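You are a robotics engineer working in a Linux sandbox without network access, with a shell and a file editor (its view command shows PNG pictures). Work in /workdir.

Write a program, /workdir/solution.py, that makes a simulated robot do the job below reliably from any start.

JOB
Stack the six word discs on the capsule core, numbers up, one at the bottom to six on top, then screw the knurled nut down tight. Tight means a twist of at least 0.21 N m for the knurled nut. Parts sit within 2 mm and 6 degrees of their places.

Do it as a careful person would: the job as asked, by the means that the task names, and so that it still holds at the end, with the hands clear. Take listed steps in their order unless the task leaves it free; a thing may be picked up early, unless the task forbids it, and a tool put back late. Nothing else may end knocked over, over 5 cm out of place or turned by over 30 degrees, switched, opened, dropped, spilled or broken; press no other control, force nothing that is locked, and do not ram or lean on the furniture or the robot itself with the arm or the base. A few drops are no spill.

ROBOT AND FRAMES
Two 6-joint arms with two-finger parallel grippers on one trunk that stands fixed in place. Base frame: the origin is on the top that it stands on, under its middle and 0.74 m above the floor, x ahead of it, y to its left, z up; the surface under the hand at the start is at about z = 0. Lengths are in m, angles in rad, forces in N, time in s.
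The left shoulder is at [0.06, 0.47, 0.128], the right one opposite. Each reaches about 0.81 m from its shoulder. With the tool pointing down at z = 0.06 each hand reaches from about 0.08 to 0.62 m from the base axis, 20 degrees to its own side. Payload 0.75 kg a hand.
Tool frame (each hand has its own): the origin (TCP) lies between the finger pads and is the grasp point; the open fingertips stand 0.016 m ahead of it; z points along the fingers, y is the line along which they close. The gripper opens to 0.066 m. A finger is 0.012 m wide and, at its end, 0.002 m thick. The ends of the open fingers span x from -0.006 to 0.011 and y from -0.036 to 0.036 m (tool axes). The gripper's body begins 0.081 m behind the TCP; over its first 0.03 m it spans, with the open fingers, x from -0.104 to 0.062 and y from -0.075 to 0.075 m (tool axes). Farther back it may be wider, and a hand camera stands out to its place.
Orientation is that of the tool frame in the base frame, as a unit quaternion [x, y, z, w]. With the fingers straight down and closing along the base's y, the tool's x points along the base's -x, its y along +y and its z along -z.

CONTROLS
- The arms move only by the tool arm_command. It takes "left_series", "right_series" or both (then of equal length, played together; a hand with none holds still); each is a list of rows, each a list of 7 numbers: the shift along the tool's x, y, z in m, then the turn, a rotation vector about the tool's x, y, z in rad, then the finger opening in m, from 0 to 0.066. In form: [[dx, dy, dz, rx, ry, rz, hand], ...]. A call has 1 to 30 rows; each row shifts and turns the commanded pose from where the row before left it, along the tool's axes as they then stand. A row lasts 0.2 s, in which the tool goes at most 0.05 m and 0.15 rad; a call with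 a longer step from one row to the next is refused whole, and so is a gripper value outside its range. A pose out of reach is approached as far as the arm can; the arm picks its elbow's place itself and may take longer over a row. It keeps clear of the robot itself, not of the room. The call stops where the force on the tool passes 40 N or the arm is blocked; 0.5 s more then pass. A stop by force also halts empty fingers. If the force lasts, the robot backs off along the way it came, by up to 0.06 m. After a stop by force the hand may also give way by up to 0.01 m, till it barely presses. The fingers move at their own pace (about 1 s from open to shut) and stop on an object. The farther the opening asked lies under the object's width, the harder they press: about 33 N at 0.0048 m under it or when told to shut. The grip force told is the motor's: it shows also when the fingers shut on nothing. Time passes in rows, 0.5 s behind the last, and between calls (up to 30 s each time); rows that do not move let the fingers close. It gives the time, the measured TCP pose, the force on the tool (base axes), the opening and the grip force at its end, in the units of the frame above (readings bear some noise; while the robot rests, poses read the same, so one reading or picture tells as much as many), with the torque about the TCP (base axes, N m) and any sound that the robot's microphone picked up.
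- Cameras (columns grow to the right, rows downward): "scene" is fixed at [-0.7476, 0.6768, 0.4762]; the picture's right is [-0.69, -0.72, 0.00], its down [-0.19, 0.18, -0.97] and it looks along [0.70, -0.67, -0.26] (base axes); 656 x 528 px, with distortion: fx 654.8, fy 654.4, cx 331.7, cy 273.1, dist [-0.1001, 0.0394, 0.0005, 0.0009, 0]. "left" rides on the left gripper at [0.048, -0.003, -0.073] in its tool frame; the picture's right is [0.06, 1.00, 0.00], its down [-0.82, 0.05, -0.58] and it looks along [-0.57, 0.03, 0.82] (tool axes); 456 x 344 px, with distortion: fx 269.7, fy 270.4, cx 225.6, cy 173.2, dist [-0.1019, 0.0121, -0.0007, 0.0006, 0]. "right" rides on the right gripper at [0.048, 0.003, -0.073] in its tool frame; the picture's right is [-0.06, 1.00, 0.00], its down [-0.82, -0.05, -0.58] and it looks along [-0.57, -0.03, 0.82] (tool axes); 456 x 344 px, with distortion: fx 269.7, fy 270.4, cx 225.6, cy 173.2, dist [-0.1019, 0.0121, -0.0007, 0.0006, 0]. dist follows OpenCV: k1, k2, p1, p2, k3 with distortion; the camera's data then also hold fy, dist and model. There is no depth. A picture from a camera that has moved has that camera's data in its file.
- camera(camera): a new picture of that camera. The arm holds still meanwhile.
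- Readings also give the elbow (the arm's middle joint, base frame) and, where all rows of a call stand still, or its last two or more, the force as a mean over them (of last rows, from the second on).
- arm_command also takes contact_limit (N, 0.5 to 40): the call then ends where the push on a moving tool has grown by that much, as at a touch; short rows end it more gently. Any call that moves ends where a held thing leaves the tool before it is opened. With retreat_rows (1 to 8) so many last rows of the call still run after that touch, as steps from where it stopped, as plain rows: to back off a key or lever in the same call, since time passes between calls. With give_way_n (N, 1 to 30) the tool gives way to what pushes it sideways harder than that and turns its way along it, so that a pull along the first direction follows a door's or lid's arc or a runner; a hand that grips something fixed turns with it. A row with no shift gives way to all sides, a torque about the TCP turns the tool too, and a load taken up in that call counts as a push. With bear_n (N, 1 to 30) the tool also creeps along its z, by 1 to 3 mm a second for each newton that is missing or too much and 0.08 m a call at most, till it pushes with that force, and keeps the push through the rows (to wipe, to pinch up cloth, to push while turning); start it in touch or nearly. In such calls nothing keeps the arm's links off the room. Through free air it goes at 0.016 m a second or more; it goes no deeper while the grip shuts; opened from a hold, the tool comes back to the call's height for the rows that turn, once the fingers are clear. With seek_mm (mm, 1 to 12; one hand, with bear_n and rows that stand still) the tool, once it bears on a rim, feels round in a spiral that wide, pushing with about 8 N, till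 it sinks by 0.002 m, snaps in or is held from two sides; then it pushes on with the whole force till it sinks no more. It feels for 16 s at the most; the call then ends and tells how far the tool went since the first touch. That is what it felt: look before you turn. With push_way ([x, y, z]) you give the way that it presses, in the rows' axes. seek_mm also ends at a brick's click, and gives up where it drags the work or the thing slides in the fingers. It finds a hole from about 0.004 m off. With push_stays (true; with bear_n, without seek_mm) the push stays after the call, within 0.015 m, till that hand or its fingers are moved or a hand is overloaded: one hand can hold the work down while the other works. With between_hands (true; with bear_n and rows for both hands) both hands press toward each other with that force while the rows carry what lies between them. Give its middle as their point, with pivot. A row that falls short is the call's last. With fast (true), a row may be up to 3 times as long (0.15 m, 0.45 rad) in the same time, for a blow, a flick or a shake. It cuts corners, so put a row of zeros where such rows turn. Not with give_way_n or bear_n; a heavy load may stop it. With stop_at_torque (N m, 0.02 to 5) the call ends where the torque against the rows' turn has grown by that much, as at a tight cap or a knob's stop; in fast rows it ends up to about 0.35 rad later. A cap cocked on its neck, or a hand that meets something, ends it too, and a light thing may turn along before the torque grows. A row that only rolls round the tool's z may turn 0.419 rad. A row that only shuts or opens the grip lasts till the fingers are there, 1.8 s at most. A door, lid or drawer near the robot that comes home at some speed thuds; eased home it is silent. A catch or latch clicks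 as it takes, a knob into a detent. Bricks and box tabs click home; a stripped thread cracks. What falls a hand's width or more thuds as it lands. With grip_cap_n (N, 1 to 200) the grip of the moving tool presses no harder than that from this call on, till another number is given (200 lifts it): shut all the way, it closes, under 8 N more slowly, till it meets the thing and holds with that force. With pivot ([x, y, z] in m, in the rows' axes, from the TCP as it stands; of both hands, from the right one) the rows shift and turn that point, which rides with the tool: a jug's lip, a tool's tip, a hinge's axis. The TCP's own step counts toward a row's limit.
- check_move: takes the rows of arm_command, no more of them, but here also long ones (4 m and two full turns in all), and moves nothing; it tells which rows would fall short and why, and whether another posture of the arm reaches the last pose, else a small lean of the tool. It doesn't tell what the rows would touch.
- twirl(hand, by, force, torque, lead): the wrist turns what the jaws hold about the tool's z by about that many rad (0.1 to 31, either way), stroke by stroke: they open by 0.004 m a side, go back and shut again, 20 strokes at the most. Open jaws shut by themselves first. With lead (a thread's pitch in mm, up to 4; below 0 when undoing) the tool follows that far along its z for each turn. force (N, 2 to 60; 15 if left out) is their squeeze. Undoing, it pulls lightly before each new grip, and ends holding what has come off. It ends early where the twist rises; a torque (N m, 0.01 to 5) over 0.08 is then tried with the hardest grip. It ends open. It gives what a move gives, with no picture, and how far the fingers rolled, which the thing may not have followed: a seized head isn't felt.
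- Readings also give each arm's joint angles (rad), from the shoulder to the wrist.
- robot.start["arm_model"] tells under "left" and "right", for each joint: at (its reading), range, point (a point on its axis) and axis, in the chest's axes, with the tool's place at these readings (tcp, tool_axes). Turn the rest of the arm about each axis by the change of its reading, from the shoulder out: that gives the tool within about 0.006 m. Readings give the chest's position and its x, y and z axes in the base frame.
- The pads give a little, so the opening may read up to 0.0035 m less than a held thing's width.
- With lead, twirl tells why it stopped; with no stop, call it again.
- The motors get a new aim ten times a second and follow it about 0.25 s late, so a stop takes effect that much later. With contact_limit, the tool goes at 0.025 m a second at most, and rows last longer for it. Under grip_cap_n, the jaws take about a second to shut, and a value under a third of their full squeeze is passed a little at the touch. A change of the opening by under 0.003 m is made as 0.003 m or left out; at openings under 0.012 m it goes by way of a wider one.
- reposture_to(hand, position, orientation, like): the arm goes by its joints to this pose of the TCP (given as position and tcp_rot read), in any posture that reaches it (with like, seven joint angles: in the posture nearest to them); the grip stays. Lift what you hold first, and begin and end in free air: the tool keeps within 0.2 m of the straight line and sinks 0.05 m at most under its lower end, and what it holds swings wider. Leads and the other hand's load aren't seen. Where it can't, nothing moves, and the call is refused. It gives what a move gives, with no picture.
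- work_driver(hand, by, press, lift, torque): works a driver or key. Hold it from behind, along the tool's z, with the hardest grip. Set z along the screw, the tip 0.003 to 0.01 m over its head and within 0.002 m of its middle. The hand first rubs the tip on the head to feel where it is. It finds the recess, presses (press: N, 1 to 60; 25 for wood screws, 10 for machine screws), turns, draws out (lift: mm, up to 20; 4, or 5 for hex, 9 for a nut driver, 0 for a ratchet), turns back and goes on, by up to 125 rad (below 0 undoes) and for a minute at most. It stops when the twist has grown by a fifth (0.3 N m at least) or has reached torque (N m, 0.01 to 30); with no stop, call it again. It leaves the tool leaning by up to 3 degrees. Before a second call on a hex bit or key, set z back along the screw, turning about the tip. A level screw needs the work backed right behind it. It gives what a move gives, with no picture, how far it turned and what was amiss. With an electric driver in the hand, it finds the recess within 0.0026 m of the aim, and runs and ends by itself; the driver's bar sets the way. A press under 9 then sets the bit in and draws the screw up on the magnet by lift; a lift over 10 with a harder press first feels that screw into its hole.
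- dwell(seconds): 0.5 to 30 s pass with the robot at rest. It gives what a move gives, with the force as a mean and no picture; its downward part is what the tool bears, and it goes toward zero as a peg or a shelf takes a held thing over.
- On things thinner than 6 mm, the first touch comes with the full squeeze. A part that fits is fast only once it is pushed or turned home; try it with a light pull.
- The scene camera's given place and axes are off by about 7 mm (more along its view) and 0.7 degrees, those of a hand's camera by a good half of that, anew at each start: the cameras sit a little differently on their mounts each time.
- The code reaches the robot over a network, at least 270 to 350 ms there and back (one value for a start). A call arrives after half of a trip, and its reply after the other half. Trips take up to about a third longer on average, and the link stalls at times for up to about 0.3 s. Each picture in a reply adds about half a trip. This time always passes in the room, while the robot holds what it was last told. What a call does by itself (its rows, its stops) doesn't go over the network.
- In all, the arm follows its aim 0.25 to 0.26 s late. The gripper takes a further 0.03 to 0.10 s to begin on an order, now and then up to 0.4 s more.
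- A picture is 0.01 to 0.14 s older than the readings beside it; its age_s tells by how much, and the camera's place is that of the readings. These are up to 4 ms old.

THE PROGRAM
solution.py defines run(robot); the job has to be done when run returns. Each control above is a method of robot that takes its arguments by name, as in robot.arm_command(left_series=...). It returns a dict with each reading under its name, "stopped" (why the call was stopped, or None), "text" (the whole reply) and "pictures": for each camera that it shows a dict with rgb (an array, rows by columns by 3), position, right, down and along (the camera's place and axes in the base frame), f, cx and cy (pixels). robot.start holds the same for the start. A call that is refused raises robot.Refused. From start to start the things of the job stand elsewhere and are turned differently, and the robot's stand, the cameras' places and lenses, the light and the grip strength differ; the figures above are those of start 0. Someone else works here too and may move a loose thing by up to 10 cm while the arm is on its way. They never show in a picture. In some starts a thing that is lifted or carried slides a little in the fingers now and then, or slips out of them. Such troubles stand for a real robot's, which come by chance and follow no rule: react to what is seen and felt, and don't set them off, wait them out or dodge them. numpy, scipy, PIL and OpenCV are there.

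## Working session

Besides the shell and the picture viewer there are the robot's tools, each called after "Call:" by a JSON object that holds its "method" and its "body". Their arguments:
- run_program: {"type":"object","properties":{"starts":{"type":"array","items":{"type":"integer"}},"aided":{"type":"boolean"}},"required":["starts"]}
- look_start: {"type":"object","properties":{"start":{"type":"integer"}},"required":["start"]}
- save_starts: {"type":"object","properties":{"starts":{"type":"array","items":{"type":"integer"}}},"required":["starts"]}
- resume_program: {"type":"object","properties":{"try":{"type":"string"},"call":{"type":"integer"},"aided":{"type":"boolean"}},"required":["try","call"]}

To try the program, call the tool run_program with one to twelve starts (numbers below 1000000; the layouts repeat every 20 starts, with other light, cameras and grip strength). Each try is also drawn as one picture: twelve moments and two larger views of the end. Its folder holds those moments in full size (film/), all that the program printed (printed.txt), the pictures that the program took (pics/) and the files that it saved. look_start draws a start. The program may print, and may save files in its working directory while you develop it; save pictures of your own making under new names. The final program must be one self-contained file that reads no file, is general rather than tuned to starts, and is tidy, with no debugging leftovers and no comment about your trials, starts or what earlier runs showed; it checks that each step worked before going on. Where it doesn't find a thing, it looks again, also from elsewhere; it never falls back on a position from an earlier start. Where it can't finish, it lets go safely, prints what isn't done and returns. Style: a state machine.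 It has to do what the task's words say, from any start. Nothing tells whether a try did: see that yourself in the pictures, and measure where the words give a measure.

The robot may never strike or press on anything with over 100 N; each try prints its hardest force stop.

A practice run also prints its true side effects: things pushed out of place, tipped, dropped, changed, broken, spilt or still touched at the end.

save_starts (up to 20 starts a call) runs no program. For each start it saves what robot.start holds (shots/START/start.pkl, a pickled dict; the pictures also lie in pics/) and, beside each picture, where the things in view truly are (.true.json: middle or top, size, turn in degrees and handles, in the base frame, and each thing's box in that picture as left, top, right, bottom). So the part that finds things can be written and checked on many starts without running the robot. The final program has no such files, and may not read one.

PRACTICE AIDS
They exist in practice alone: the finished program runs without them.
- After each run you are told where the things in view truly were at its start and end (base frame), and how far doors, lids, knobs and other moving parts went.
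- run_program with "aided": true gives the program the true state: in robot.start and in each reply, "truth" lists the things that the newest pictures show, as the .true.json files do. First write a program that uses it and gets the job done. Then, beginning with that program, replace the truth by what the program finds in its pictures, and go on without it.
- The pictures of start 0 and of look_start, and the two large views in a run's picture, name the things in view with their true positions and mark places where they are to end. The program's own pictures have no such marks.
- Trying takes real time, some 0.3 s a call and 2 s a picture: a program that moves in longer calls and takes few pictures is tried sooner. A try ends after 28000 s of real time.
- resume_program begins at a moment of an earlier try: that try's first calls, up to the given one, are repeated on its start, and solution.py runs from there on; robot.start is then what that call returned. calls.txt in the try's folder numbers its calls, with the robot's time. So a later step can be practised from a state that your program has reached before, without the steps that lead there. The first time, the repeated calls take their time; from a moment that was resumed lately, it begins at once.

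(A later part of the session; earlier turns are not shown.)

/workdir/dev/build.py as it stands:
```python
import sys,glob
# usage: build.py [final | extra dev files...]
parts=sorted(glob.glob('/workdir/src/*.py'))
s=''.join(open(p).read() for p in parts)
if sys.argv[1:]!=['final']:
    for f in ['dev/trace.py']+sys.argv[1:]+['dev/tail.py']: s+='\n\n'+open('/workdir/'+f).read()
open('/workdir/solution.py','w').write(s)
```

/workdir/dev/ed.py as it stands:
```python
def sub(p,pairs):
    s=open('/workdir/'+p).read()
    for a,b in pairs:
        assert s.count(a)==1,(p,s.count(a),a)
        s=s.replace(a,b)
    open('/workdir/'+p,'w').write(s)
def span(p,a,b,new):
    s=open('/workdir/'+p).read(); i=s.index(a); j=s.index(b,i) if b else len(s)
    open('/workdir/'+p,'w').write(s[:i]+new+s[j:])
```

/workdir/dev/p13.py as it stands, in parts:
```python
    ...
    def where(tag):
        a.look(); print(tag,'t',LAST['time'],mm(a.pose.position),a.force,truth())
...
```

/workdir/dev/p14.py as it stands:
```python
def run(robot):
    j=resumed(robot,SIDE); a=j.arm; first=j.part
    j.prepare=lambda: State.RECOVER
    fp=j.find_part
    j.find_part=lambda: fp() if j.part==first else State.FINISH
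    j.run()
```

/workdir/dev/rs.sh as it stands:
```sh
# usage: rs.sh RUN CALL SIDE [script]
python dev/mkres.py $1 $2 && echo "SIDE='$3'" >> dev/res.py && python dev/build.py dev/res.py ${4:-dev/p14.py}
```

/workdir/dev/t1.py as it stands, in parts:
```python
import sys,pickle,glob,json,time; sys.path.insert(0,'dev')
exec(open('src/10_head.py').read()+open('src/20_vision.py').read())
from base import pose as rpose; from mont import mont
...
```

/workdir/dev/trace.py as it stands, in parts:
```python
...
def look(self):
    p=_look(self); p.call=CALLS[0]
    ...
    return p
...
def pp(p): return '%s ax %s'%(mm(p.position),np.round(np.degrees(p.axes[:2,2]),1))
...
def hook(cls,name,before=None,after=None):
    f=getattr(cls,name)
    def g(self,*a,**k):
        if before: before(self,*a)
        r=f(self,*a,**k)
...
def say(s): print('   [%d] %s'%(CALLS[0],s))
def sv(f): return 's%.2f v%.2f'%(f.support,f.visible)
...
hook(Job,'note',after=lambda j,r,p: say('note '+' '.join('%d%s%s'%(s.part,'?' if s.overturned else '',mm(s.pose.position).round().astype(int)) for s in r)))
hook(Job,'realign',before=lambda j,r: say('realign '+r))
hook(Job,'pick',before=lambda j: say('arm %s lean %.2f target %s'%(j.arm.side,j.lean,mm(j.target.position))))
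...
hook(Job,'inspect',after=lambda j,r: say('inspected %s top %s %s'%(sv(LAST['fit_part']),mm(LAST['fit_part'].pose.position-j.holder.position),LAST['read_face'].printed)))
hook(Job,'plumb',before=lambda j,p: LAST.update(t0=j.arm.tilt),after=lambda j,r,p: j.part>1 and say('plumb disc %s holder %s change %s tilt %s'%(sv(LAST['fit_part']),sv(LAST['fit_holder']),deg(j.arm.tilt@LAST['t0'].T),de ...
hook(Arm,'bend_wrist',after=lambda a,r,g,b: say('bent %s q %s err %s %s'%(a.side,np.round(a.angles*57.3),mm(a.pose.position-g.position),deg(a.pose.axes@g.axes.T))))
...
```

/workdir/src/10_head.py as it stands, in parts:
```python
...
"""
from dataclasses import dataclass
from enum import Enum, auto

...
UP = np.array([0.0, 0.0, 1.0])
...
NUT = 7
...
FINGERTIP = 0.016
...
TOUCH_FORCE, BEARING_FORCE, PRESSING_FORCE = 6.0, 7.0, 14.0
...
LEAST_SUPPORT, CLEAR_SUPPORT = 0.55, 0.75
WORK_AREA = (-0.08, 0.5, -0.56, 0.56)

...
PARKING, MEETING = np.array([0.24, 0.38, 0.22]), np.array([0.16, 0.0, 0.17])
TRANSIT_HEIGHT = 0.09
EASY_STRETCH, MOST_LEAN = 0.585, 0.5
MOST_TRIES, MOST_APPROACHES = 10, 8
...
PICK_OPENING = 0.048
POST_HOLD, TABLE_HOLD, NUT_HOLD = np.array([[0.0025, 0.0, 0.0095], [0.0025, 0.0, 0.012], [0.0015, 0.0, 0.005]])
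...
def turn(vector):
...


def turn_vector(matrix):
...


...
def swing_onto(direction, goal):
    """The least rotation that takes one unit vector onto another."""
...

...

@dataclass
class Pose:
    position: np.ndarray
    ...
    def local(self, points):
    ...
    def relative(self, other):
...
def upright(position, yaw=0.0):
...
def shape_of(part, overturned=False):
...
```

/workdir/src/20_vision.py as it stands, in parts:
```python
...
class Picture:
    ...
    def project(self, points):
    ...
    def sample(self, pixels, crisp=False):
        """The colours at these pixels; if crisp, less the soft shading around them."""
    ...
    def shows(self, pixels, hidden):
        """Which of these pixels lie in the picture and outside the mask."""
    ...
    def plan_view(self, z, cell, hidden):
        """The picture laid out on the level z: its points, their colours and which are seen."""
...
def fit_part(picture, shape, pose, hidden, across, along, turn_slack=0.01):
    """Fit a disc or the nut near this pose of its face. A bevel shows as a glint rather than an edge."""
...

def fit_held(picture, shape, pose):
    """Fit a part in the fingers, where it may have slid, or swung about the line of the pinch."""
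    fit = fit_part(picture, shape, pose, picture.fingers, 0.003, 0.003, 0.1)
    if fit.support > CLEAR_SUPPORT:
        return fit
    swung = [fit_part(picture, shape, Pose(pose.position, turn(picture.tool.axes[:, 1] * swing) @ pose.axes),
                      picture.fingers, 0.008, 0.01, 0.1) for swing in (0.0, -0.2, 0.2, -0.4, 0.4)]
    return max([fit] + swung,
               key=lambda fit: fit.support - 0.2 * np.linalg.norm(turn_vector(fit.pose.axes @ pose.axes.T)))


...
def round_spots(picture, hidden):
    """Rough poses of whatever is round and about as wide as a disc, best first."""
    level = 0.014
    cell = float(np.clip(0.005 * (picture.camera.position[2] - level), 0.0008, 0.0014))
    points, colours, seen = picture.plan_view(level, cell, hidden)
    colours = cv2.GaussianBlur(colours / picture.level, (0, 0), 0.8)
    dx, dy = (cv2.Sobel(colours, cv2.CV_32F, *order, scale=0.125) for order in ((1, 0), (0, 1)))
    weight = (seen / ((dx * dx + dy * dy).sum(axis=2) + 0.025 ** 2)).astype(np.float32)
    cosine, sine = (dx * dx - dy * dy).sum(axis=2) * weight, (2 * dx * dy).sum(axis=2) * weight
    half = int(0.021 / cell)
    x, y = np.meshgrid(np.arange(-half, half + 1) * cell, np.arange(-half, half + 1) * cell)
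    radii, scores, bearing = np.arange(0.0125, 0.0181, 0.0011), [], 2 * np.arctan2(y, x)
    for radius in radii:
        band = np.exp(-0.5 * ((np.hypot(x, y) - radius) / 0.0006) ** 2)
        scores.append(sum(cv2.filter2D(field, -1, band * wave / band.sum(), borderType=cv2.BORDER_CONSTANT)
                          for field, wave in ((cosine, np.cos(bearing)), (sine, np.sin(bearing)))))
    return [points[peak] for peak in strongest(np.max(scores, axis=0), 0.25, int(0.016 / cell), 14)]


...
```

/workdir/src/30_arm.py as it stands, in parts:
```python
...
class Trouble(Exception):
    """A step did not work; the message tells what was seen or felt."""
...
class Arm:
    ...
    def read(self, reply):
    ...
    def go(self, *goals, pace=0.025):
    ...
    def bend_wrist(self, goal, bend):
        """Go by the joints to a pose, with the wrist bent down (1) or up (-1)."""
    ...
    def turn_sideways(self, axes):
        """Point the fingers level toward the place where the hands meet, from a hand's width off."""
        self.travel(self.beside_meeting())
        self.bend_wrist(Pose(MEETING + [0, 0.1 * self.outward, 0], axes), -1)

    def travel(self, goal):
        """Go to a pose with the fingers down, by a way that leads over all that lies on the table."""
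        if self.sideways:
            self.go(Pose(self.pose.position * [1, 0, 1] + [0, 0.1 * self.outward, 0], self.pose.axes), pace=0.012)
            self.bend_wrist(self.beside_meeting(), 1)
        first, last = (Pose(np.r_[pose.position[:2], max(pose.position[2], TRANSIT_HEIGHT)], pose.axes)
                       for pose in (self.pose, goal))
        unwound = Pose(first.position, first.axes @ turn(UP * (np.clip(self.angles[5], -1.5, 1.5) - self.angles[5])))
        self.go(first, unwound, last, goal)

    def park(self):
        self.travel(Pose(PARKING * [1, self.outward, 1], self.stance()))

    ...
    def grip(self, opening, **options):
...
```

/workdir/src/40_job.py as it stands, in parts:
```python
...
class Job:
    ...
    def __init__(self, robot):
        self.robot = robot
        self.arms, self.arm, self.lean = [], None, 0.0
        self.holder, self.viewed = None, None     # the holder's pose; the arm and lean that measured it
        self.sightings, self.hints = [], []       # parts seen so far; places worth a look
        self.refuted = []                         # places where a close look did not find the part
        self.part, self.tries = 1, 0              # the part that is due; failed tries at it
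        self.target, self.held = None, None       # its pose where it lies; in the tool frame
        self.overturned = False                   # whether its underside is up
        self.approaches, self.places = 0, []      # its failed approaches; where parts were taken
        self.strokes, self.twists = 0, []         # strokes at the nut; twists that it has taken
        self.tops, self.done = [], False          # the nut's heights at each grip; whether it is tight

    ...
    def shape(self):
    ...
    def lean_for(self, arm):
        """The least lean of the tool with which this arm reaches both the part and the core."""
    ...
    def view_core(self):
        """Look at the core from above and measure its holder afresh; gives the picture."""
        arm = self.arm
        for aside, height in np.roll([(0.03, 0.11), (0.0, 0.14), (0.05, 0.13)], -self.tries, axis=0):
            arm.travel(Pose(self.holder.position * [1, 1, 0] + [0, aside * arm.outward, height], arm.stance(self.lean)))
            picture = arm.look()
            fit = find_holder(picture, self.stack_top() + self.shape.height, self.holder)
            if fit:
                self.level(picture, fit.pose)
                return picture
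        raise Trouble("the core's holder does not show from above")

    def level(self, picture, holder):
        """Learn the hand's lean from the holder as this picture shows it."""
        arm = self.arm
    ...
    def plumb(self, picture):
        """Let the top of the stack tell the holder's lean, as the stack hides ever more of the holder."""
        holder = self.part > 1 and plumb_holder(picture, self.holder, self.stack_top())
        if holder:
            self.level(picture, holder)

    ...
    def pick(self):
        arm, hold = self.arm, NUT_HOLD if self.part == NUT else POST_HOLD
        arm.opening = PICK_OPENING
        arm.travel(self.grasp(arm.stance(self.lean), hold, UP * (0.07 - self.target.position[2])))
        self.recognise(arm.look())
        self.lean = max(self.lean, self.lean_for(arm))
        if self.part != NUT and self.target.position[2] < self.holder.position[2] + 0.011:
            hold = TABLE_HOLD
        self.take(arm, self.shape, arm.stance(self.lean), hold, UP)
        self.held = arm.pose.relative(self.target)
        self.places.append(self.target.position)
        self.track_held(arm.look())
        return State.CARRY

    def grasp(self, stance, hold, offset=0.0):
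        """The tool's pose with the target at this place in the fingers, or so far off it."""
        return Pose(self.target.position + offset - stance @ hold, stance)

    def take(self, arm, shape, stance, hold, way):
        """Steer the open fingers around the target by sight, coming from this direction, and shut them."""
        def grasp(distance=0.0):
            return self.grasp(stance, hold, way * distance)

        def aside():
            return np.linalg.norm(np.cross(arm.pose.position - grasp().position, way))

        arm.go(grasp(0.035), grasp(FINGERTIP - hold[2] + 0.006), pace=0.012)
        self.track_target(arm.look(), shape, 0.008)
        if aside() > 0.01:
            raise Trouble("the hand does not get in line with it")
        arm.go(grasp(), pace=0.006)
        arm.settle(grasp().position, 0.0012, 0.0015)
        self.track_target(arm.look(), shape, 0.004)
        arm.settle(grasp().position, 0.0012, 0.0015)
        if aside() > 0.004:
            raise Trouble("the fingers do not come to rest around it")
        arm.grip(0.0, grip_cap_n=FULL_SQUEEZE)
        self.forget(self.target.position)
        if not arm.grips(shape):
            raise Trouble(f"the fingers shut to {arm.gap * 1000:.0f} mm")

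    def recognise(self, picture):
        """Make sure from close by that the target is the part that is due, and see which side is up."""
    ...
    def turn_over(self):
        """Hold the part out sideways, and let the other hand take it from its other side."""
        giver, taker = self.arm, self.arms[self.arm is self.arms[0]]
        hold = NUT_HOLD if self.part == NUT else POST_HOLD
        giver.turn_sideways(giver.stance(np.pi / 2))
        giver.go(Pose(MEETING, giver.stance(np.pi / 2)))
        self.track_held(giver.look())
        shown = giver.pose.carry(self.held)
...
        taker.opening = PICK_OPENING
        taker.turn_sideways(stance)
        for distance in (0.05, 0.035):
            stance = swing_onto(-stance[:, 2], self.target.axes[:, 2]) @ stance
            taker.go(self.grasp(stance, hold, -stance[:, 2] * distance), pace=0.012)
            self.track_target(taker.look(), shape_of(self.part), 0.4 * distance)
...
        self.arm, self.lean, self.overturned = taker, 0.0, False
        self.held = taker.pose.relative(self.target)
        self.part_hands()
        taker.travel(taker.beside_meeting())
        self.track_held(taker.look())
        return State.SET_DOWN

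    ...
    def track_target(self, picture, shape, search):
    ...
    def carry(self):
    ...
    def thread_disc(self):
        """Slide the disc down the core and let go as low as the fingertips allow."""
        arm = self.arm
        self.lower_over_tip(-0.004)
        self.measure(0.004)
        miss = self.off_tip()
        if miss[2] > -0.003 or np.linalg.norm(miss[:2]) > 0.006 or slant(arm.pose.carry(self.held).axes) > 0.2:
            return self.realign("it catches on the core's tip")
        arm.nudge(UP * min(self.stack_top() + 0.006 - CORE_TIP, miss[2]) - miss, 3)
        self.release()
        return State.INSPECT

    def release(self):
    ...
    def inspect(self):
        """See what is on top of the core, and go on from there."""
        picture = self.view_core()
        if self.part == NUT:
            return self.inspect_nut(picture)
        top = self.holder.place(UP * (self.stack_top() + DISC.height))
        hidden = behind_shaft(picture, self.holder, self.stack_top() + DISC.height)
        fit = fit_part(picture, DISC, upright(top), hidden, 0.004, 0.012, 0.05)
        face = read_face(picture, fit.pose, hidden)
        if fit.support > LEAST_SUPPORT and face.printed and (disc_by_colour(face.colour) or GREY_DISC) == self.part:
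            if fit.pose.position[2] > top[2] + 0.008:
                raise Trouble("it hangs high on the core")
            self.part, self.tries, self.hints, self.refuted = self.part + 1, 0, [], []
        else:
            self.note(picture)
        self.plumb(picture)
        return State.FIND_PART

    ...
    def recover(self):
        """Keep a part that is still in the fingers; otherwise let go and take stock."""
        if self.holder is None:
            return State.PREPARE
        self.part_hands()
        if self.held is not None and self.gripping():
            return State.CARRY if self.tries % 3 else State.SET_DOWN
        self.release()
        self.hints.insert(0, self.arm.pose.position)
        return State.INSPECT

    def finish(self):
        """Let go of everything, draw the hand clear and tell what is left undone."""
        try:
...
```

```bash
cd /workdir && cat > /tmp/e4.py <<'E'
exec(open('dev/ed.py').read())
sub('src/10_head.py',[("from dataclasses import dataclass\n","from copy import copy\nfrom dataclasses import dataclass\n")])
sub('src/20_vision.py',[
('''@dataclass
class Sighting:''','''def find_offered(picture, shape, expected):
    """Fit a part that the other hand holds out; the two arms' readings may disagree by centimetres."""
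    table, view = upright(MEETING * [1, 1, 0] + UP * SEARCH_LEVEL), copy(picture)
    view.camera = table.carry(expected.relative(picture.camera))
    spots = [expected.place(table.local(spot)) for spot in round_spots(view, picture.fingers)]
    fits = [fit_part(picture, shape, Pose(spot, expected.axes), picture.fingers, 0.004, 0.035, 0.1)
            for spot in [expected.position] + spots]
    return max(fits, key=lambda fit: fit.support * fit.visible
               - 20 * np.sum((fit.pose.position - expected.position) ** 2))


def fit_offered(picture, shape, pose):
    """Refit a part that the other hand holds out, with the way that it faces."""
    for step, search in ((0.16, 0.015), (0.08, 0.004)):
        swings = [np.zeros(3)] + [sign * step * axis for axis in pose.axes.T[:2] for sign in (1, -1)]
        fit = fit_swung(picture, shape, pose, swings, search)
        pose = fit.pose
    return fit


def crowding(picture, place, yaw):
    """How much of the room is dark, and so taken, that the fingers need beside a part at this place."""
    spots = np.array([[side * reach, aside, 0.0] for side in (1, -1)
                      for reach in np.arange(0.018, 0.042, 0.002) for aside in np.arange(-0.014, 0.015, 0.002)])
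    weights = np.exp(-np.hypot(abs(spots[:, 0]) - 0.026, spots[:, 1]) / 0.008)
    pixels = picture.project(upright(place, yaw).place(spots))
    dark = picture.sample(pixels).mean(axis=1) < 0.42 * picture.level
    return np.average(np.where(picture.shows(pixels, picture.fingers), dark, 0.1), weights=weights)


@dataclass
class Sighting:'''),
('''    level = 0.014
    cell = float(np.clip(0.005 * (picture.camera.position[2] - level), 0.0008, 0.0014))
    points, colours, seen = picture.plan_view(level, cell, hidden)''','''    cell = float(np.clip(0.005 * (picture.camera.position[2] - SEARCH_LEVEL), 0.0008, 0.0014))
    points, colours, seen = picture.plan_view(SEARCH_LEVEL, cell, hidden)'''),
])
span('src/20_vision.py','def fit_held(','@dataclass\nclass Face','''def fit_swung(picture, shape, pose, swings, search):
    """The best fit of a part that may be turned from this pose by any of these rotation vectors."""
    fits = [fit_part(picture, shape, Pose(pose.position, turn(swing) @ pose.axes), picture.fingers, search, search, 0.1)
            for swing in swings]
    return max(fits, key=lambda fit: fit.support - 0.2 * np.linalg.norm(turn_vector(fit.pose.axes @ pose.axes.T)))


def fit_held(picture, shape, pose):
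    """Fit a part in the fingers, where it may have slid, or swung about the line of the pinch."""
    fit = fit_part(picture, shape, pose, picture.fingers, 0.003, 0.003, 0.1)
    if fit.support > CLEAR_SUPPORT:
        return fit
    swung = fit_swung(picture, shape, pose, np.outer(np.linspace(-0.4, 0.4, 5), picture.tool.axes[:, 1]), 0.009)
    return swung if swung.support > fit.support + 0.03 else fit


''')
sub('src/10_head.py',[("WORK_AREA = (-0.08, 0.5, -0.56, 0.56)","WORK_AREA, SEARCH_LEVEL = (-0.08, 0.5, -0.56, 0.56), 0.014")])
sub('src/30_arm.py',[
("self.bend_wrist(Pose(MEETING + [0, 0.1 * self.outward, 0], axes), -1)","self.bend_wrist(Pose(MEETING + [0, STAND_OFF * self.outward, 0], axes), -1)"),
("[0, 0.1 * self.outward, 0], self.pose.axes), pace=0.012)","[0, STAND_OFF * self.outward, 0], self.pose.axes))"),
(" from a hand's width off."," from its own side."),
('''    def park(self):''','''    def rise(self):
        self.travel(Pose(self.pose.position + UP * max(0.0, TRANSIT_HEIGHT - self.pose.position[2]), self.stance()))

    def park(self):'''),
])
sub('src/10_head.py',[("TRANSIT_HEIGHT = 0.09\n","TRANSIT_HEIGHT, STAND_OFF = 0.09, 0.125\n")])
sub('src/40_job.py',[
("holder = self.part > 1 and plumb","holder = self.part > 3 and plumb"),
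("        self.approaches, self.places","        self.yaws = []                            # turns of the hand with which it could not be taken\n        self.approaches, self.places"),
('''        self.recognise(arm.look())
        self.lean = max(self.lean, self.lean_for(arm))
        if self.part != NUT and self.target.position[2] < self.holder.position[2] + 0.011:
            hold = TABLE_HOLD
        self.take(arm, self.shape, arm.stance(self.lean), hold, UP)
        self.held = arm.pose.relative(self.target)
''','''        picture = arm.look()
        self.recognise(picture)
        self.lean = max(self.lean, self.lean_for(arm))
        if self.part != NUT and self.target.position[2] < self.holder.position[2] + 0.013:
            hold = TABLE_HOLD
        self.yaws.append(0.0 if hold is POST_HOLD and not self.yaws else self.free_yaw(picture))
        self.take(arm, self.shape, turn(UP * self.yaws[-1]) @ arm.stance(self.lean), hold, UP)
        self.held, self.yaws = arm.pose.relative(self.target), []
'''),
('''    def grasp(self, stance, hold, offset=0.0):''','''    def free_yaw(self, picture):
        """The turn of the hand that leaves the fingers the most room, and is unlike those that failed.

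        It mostly swings the camera's bracket toward the robot, away from the leaflet.
        """
        place = self.target.place(-UP * self.shape.height)
        return min(-self.arm.outward * np.radians(np.arange(-40, 140, 10)),
                   key=lambda yaw: crowding(picture, place, yaw) + 0.02 * abs(yaw)
                   + 0.15 * sum(np.cos(yaw - failed) ** 8 for failed in self.yaws))

    def grasp(self, stance, hold, offset=0.0):'''),
('''        def aside():
            return np.linalg.norm(np.cross(arm.pose.position - grasp().position, way))

        arm.go(grasp(0.035), grasp(FINGERTIP - hold[2] + 0.006), pace=0.012)
        self.track_target(arm.look(), shape, 0.008)
        if aside() > 0.01:
            raise Trouble("the hand does not get in line with it")
''','''        def check(distance, slack):
            miss = arm.pose.position - grasp(distance).position
            if np.linalg.norm(np.cross(miss, way)) > slack or (miss @ way > 0.004 and arm.force @ way > BEARING_FORCE):
                raise Trouble("something is in the fingers' way")

        short = FINGERTIP - hold[2] + 0.006
        arm.go(grasp(0.035), grasp(short), pace=0.012)
        check(short, 0.01)
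        self.track_target(arm.look(), shape, 0.008)
'''),
('''        if aside() > 0.004:
            raise Trouble("the fingers do not come to rest around it")
''','''        check(0.0, 0.004)
'''),
('''        for distance in (0.05, 0.035):
            stance = swing_onto(-stance[:, 2], self.target.axes[:, 2]) @ stance
            taker.go(self.grasp(stance, hold, -stance[:, 2] * distance), pace=0.012)
            self.track_target(taker.look(), shape_of(self.part), 0.4 * distance)
        self.take(taker, shape_of(self.part), stance, hold, -stance[:, 2])
''','''        taker.go(self.grasp(stance, hold, stance @ [0.04, 0, -0.105]))
        for locate, distance in ((find_offered, 0.05), (fit_offered, 0.04), (fit_offered, 0.035)):
            fit = locate(taker.look(), shape, self.target)
            if fit.support < LEAST_SUPPORT:
                raise Trouble("it does not show to the other hand")
            self.target = fit.pose
            stance = swing_onto(-stance[:, 2], self.target.axes[:, 2]) @ stance
            taker.go(self.grasp(stance, hold, -stance[:, 2] * distance), pace=0.015)
        self.take(taker, shape, stance, hold, -stance[:, 2])
'''),
('''        hold = NUT_HOLD if self.part == NUT else POST_HOLD
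        giver''','''        shape, hold = shape_of(self.part), NUT_HOLD if self.part == NUT else POST_HOLD
        giver'''),
('''        self.release()
        self.hints.insert(0, self.arm.pose.position)
''','''        self.hints.insert(0, self.arm.pose.position)
        self.arm.grip(max(self.arm.opening, PICK_OPENING))
        self.arm.rise()
        self.release()
'''),
("self.part, self.tries, self.hints, self.refuted = self.part + 1, 0, [], []","self.part, self.tries, self.hints, self.refuted, self.yaws = self.part + 1, 0, [], [], []"),
])
sub('dev/trace.py',[("j.part>1 and say","j.part>3 and say"),
("hook(Job,'realign'","hook(Job,'free_yaw',after=lambda j,r,p: say('yaw %.0f crowding %s'%(np.degrees(r),[round(100*crowding(p,j.target.place(-UP*j.shape.height),y)) for y in -j.arm.outward*np.radians(np.arange(-40,140,10))])))\nfor _n in('find_offered','fit_offered'):\n    def _w(p,s,e,_f=globals()[_n],_n=_n):\n        f=_f(p,s,e); say('%s %s expected %s now %s'%(_n,sv(f),pp(p.tool.relative(e)),pp(p.tool.relative(f.pose)))); return f\n    globals()[_n]=_w\nhook(Job,'realign'")])
E
python /tmp/e4.py; sed -n '/    def turn_over/,/    def part_hands/p' src/40_job.py; sh dev/rs.sh 025_start63 81 left
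```

```text
    def turn_over(self):
        """Hold the part out sideways, and let the other hand take it from its other side."""
        giver, taker = self.arm, self.arms[self.arm is self.arms[0]]
        shape, hold = shape_of(self.part), NUT_HOLD if self.part == NUT else POST_HOLD
        giver.turn_sideways(giver.stance(np.pi / 2))
        giver.go(Pose(MEETING, giver.stance(np.pi / 2)))
        self.track_held(giver.look())
        shown = giver.pose.carry(self.held)
        self.target = shown.carry(Pose(-UP * self.shape.height, np.diag([1.0, -1.0, -1.0])))
        stance = taker.stance(np.pi / 2) @ turn(UP * -taker.outward * np.pi / 2)
        taker.opening = PICK_OPENING
        taker.turn_sideways(stance)
        taker.go(self.grasp(stance, hold, stance @ [0.04, 0, -0.105]))
        for locate, distance in ((find_offered, 0.05), (fit_offered, 0.04), (fit_offered, 0.035)):
            fit = locate(taker.look(), shape, self.target)
            if fit.support < LEAST_SUPPORT:
                raise Trouble("it does not show to the other hand")
            self.target = fit.pose
            stance = swing_onto(-stance[:, 2], self.target.axes[:, 2]) @ stance
            taker.go(self.grasp(stance, hold, -stance[:, 2] * distance), pace=0.015)
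        self.take(taker, shape, stance, hold, -stance[:, 2])
        self.arm, self.lean, self.overturned = taker, 0.0, False
        self.held = taker.pose.relative(self.target)
        self.part_hands()
        taker.travel(taker.beside_meeting())
        self.track_held(taker.look())
        return State.SET_DOWN

    def part_hands(self):
```

Call:
{"method": "resume_program", "body": {"try": "025_start63", "call": 81, "aided": true}}

```text
start 63: the program ran to its end; ended at 310 s after 116 calls; force stops 0; side effects: none; picture: runs/038_start63/film.png
truly, at the start (base frame, m): word disc middle [0.227, 0.238, 0.019], turned -56.0 degrees; word disc middle [0.302, 0.199, 0.019], turned -74.0 degrees; word disc middle [0.208, 0.295, 0.019], turned -65.0 degrees; word disc middle [0.265, 0.314, 0.019], turned -92.0 degrees; word disc middle [0.245, 0.181, 0.019], turned -47.0 degrees; word disc middle [0.284, 0.256, 0.019], turned -83.0 degrees; knurled nut middle [0.231, -0.139, 0.007], turned -151.0 degrees; boxed capsule kit middle [0.523, -0.417, 0.066], turned -89.0 degrees; boxed capsule kit middle [0.527, -0.42, 0.022], turned -90.0 degrees; boxed capsule kit middle [0.532, -0.543, 0.022], turned -88.0 degrees; disc stand middle [0.255, 0.247, 0.01], turned -72.0 degrees; capsule leaflet middle [0.464, 0.116, 0.133], turned -86.0 degrees; capsule core middle [0.235, 0.05, 0.028], turned -90.0 degrees
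truly, at the end (base frame, m): word disc middle [0.235, 0.049, 0.027], turned 41.0 degrees; word disc middle [0.208, 0.295, 0.019], turned -65.0 degrees; word disc middle [0.265, 0.314, 0.019], turned -92.0 degrees; word disc middle [0.245, 0.181, 0.019], turned -47.0 degrees; word disc middle [0.284, 0.257, 0.019], turned -83.0 degrees; knurled nut middle [0.231, -0.139, 0.007], turned -151.0 degrees; disc stand middle [0.255, 0.247, 0.01], turned -72.0 degrees; boxed capsule kit middle [0.523, -0.417, 0.066], turned -89.0 degrees; boxed capsule kit middle [0.527, -0.42, 0.022], turned -90.0 degrees; capsule leaflet middle [0.464, 0.116, 0.133], turned -86.0 degrees; capsule core middle [0.235, 0.05, 0.028], turned -90.0 degrees; boxed capsule kit middle [0.532, -0.543, 0.022], turned -88.0 degrees
PICK, disc 2: it does not show under the fingers
Not done: stacking disc 3, stacking disc 4, stacking disc 5, stacking disc 6, screwing the knurled nut down tight
```

```bash
cd /workdir && sh dev/rs.sh 025_start64 85 right
```

```text
(no output)
```

Call:
{"method": "resume_program", "body": {"try": "025_start64", "call": 85, "aided": true}}

```text
start 64: the program ran to its end; ended at 304 s after 91 calls; force stops 0; side effects: none; picture: runs/039_start64/film.png
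truly, at the start (base frame, m): word disc middle [0.22, 0.106, 0.019], turned -72.0 degrees; word disc middle [0.281, 0.048, 0.019], turned -90.0 degrees; word disc middle [0.218, 0.166, 0.019], turned -81.0 degrees; word disc middle [0.278, 0.168, 0.019], turned -108.0 degrees; word disc middle [0.221, 0.046, 0.019], turned -63.0 degrees; word disc middle [0.28, 0.108, 0.019], turned -99.0 degrees; knurled nut middle [0.253, -0.286, 0.007], turned -116.0 degrees; disc stand middle [0.25, 0.107, 0.01], turned -88.0 degrees; capsule core middle [0.285, -0.1, 0.028], turned -90.0 degrees; capsule leaflet middle [0.508, -0.032, 0.133], turned -87.0 degrees
truly, at the end (base frame, m): word disc middle [0.285, -0.099, 0.024], turned -78.0 degrees; word disc middle [0.285, -0.1, 0.027], turned 41.0 degrees; word disc middle [0.218, 0.166, 0.019], turned -81.0 degrees; word disc middle [0.278, 0.168, 0.019], turned -108.0 degrees; word disc middle [0.221, 0.046, 0.019], turned -63.0 degrees; word disc middle [0.28, 0.108, 0.019], turned -99.0 degrees; knurled nut middle [0.253, -0.286, 0.007], turned -116.0 degrees; capsule core middle [0.285, -0.1, 0.028], turned -90.0 degrees; disc stand middle [0.25, 0.107, 0.01], turned -88.0 degrees; boxed capsule kit middle [0.573, -0.567, 0.066], turned -89.0 degrees; boxed capsule kit middle [0.577, -0.57, 0.022], turned -90.0 degrees
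Not done: stacking disc 3, stacking disc 4, stacking disc 5, stacking disc 6, screwing the knurled nut down tight
```

```bash
cd /workdir && sh dev/rs.sh 025_start62 316 left
```

```text
(no output)
```

Call:
{"method": "resume_program", "body": {"try": "025_start62", "call": 316, "aided": true}}

```text
start 62: the program ran to its end; ended at 690 s after 126 calls; force stops 1, the hardest at 45 N; side effects: none; picture: runs/040_start62/film.png
truly, at the start (base frame, m): word disc middle [0.109, 0.188, 0.019], turned -76.0 degrees; word disc middle [0.167, 0.126, 0.019], turned -94.0 degrees; word disc middle [0.111, 0.248, 0.019], turned -85.0 degrees; word disc middle [0.171, 0.246, 0.019], turned -112.0 degrees; word disc middle [0.107, 0.128, 0.019], turned -67.0 degrees; word disc middle [0.169, 0.186, 0.019], turned -103.0 degrees; knurled nut middle [0.141, -0.074, 0.007], turned 158.0 degrees; boxed capsule kit middle [0.473, -0.467, 0.066], turned -89.0 degrees; boxed capsule kit middle [0.477, -0.47, 0.022], turned -90.0 degrees; boxed capsule kit middle [0.482, -0.593, 0.022], turned -88.0 degrees
truly, at the end (base frame, m): word disc middle [0.185, 0.0, 0.023], turned -73.0 degrees; word disc middle [0.184, 0.0, 0.026], turned -91.0 degrees; word disc middle [0.185, 0.0, 0.029], turned -78.0 degrees; word disc middle [0.185, 0.0, 0.032], turned -102.0 degrees; word disc middle [0.184, 0.0, 0.035], turned 88.0 degrees; word disc middle [0.185, 0.0, 0.038], turned 89.0 degrees; knurled nut middle [0.141, -0.074, 0.007], turned 158.0 degrees; boxed capsule kit middle [0.473, -0.467, 0.066], turned -89.0 degrees; disc stand middle [0.119, 0.185, 0.01], turned -92.0 degrees; boxed capsule kit middle [0.477, -0.47, 0.022], turned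 -90.0 degrees; boxed capsule kit middle [0.482, -0.593, 0.022], turned -88.0 degrees; capsule leaflet middle [0.376, 0.049, 0.133], turned -94.0 degrees; capsule core middle [0.185, 0.0, 0.028], turned -90.0 degrees
TURN_OVER, disc 6: a pose is out of the left arm's reach
PICK, disc 6: stopped in row 1 (left hand): the force on the tool passed its limit at 45 N (the readings are from after the stop); the commanded pose is now the measured one
Not done: screwing the knurled nut down tight
```

```bash
cd /workdir && ls && ls dev && wc -l src/* && cat src/10_head.py
```

```text
dev
pics
runs
shots
solution.py
src
src_v1
start0
a1.py
a2.py
a3.py
a4.py
a5.py
a6.py
a7.py
base.py
build.py
c1.py
c2.py
c3.py
c4.py
c5.py
c6.py
c7.py
ed.py
f1.py
f2.py
f3.py
f4.py
f5.py
f6.py
f7.py
faces.pkl
g1.py
g2.py
h2.py
h3.py
h4.py
hold4.pkl
k1.py
k2.py
k3.py
k4.py
k5.py
k6.py
kin.py
lay.py
lg.py
lib.py
m.png
m1.png
m2.png
mkres.py
mont.py
n1.py
n2.py
n3.py
p1.py
p10.py
p11.py
p12.py
p13.py
p14.py
p15.py
p2.py
p3.py
p4.py
p5.py
p6.py
p7.py
p8.py
p9.py
pnp4.pkl
q1.py
q2.py
q3.py
q4.py
r1.py
res.py
rows.pkl
rs.sh
s1.py
s2.py
s3.py
s4.py
sc0.png
sc12.png
sc16.png
sc4.png
sc8.png
seat.py
shots.py
spots.pkl
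sum.sh
t1.py
t2.py
t3.py
t4.py
tail.py
trace.py
v1.py
v2.py
vis.py
w1.pkl
w1.py
w10.py
w11.py
w12.pkl
w12.py
w13.py
w2.py
w3.pkl
w3.py
w4.py
w5.py
w6.py
w7.py
w8.py
w9.pkl
w9.py
x1.py
  170 src/10_head.py
  466 src/20_vision.py
  254 src/30_arm.py
  595 src/40_job.py
 1485 total
"""Stack the six word discs on the capsule core, then screw the knurled nut down tight.

The hand cameras find every part by fitting its outline. Each grasp and each placement is
measured against the fingers in the same picture, so errors of the arm's readings drop out.
Lengths are in metres and angles in radians.
"""
from copy import copy
from dataclasses import dataclass
from enum import Enum, auto

import cv2
import numpy as np
from scipy.spatial.transform import Rotation

UP = np.array([0.0, 0.0, 1.0])

# The parts. Discs go by their numbers, one to six; the leaflet gives the colour of each.
NUT = 7
DISC_HUES = {1: 42.0, 2: 275.0, 3: 213.0, 4: 130.0, 5: 345.0}
GREY_DISC = 6
CORE_SEAT, CORE_TIP, SHAFT_RADIUS = 0.021, 0.048, 0.004

# The gripper: widest opening, fingertips ahead of the TCP, and the outline of a fingertip
# as (x, y beyond the pad's face, z) in the tool frame.
WIDE_OPEN = 0.066
FINGERTIP = 0.016
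FINGER_OUTLINE = np.array([[0.0099, 0.0053, 0.008], [0.0088, 0.0001, 0.016],
                           [-0.0016, 0.0001, 0.016], [-0.0038, 0.0001, 0.0038]])

# The arms: a row's longest step, the longest span from shoulder to wrist that is used, the joints'
# dead bands (the shoulder's for each metre of reach) and the least turn worth asking of each.
MOST_ROWS, ROW_SHIFT, ROW_TURN, ROW_ROLL = 30, 0.048, 0.12, 0.4
LONGEST_STRETCH = 0.597
DEAD_BANDS = np.array([0.0062, 0.056, 0.013, 0.010, 0.009, 0.008])
LEAST_TURNS = np.array([0.001, 0.002, 0.003, 0.005, 0.005, 0.01])
TOUCH_FORCE, BEARING_FORCE, PRESSING_FORCE = 6.0, 7.0, 14.0

# Pictures: the least detail of a printed face at two distances, the support for a usable fit and
# for a clear one, and the part of the table that is searched (x from, x to, y from, y to).
PRINT_DISTANCES, LEAST_PRINT = (0.1, 0.4), (0.185, 0.09)
LEAST_SUPPORT, CLEAR_SUPPORT = 0.55, 0.75
WORK_AREA, SEARCH_LEVEL = (-0.08, 0.5, -0.56, 0.56), 0.014

# The job: where the left hand waits (the right one opposite), the height of the TCP in transit,
# the span from shoulder to wrist that leaves room for corrections, and the tries for each part.
PARKING, MEETING = np.array([0.24, 0.38, 0.22]), np.array([0.16, 0.0, 0.17])
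TRANSIT_HEIGHT, STAND_OFF = 0.09, 0.125
EASY_STRETCH, MOST_LEAN = 0.585, 0.5
MOST_TRIES, MOST_APPROACHES = 10, 8

# Grasps: the opening before one, and the middle of the part's top face in the tool frame, for a
# disc on its post, a disc flat on the table and the nut. A held disc looks nearer to the camera than
# it is, by this much in the base frame for the left hand.
PICK_OPENING = 0.048
POST_HOLD, TABLE_HOLD, NUT_HOLD = np.array([[0.0025, 0.0, 0.0095], [0.0025, 0.0, 0.012], [0.0015, 0.0, 0.005]])
DISC_OFFSET = np.array([-0.00015, 0.0009, 0.0])

# Screwing: the nut's top when just set on and when seated, the TCP's height meanwhile, the wrist's
# swing to either side, the squeezes (N), and the twists (N m) that tell of seating, that count as
# tight, that are aimed at, and that the wrist's friction adds to a reading.
NUT_STARTED, NUT_SEATED, SCREWING_HEIGHT = 0.0606, 0.0536, 0.0605
WRIST_SWING, MOST_STROKES = 2.7, 16
LIGHT_SQUEEZE, FULL_SQUEEZE = 15, 200
SEATING_TWIST, TIGHT_TWIST, AIMED_TWIST, WRIST_FRICTION = 0.08, 0.21, 0.3, 0.05


# ---------------------------------------------------------------- geometry

def turn(vector):
    return cv2.Rodrigues(np.asarray(vector, float))[0]


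def turn_vector(matrix):
    return Rotation.from_matrix(matrix).as_rotvec()


def proper(matrix):
    """The rotation nearest to a matrix of rounded readings."""
    return Rotation.from_matrix(matrix).as_matrix()


def unit(vectors):
    return vectors / np.maximum(np.linalg.norm(vectors, axis=-1, keepdims=True), 1e-12)


def swing_onto(direction, goal):
    """The least rotation that takes one unit vector onto another."""
    axis = np.cross(direction, goal)
    return turn(unit(axis) * np.arctan2(np.linalg.norm(axis), direction @ goal))


def flat_distance(a, b):
    return float(np.hypot(a[0] - b[0], a[1] - b[1]))


def wrap(angle):
    return (angle + np.pi) % (2 * np.pi) - np.pi


def slant(axes):
    """The angle between a part's own z axis and the vertical."""
    return float(np.arccos(np.clip(axes[2, 2], -1, 1)))


def ring(radius, z=0.0, sides=48, y=0.0):
    angles = np.arange(sides) * 2 * np.pi / sides
    return np.c_[radius * np.cos(angles), y + radius * np.sin(angles), np.full(sides, z)]


def prism(radius, bottom, top, sides=48, y=0.0):
    return np.vstack([ring(radius, bottom, sides, y), ring(radius, top, sides, y)])


def box(xs, ys, zs):
    return np.array([[x, y, z] for x in xs for y in ys for z in zs])


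@dataclass
class Pose:
    position: np.ndarray
    axes: np.ndarray

    def place(self, points):
        return self.position + points @ self.axes.T

    def local(self, points):
        return (points - self.position) @ self.axes

    def carry(self, other):
        return Pose(self.place(other.position), self.axes @ other.axes)

    def relative(self, other):
        return Pose(self.local(other.position), self.axes.T @ other.axes)


def upright(position, yaw=0.0):
    return Pose(np.asarray(position, float), turn(UP * yaw))


# The holder of the core, about the core's axis on the table: plate, flange, hex collar; bolts.
HOLDER_SOLIDS = [box((-0.012, 0.012), (-0.044, 0.044), (0.0, 0.003)), prism(0.026, 0.0, 0.008),
                 prism(0.02656, 0.008, 0.0182, 6)]
BOLT_PLACE = 0.0342
HOLDER_BOLTS = [ring(0.0045, 0.006, 24, y) for y in (-BOLT_PLACE, BOLT_PLACE)]


@dataclass(frozen=True)
class Shape:
    """A round part as it shows from one side, about the middle of the face on that side."""
    radius: float
    height: float
    inner: float   # the radius of the hole, or of the flat within the bevel
    bevel: float = 0.0

    @property
    def solid(self):
        return prism(self.radius, -self.height, 0.0)


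DISC = Shape(0.015, 0.003, 0.0042)
NUT_TOP, NUT_BOTTOM = Shape(0.0138, 0.014, 0.0126, 0.0011), Shape(0.0138, 0.014, 0.0041)


def shape_of(part, overturned=False):
    return DISC if part != NUT else NUT_BOTTOM if overturned else NUT_TOP


def part_name(part):
    return "the knurled nut" if part == NUT else f"disc {part}"
```

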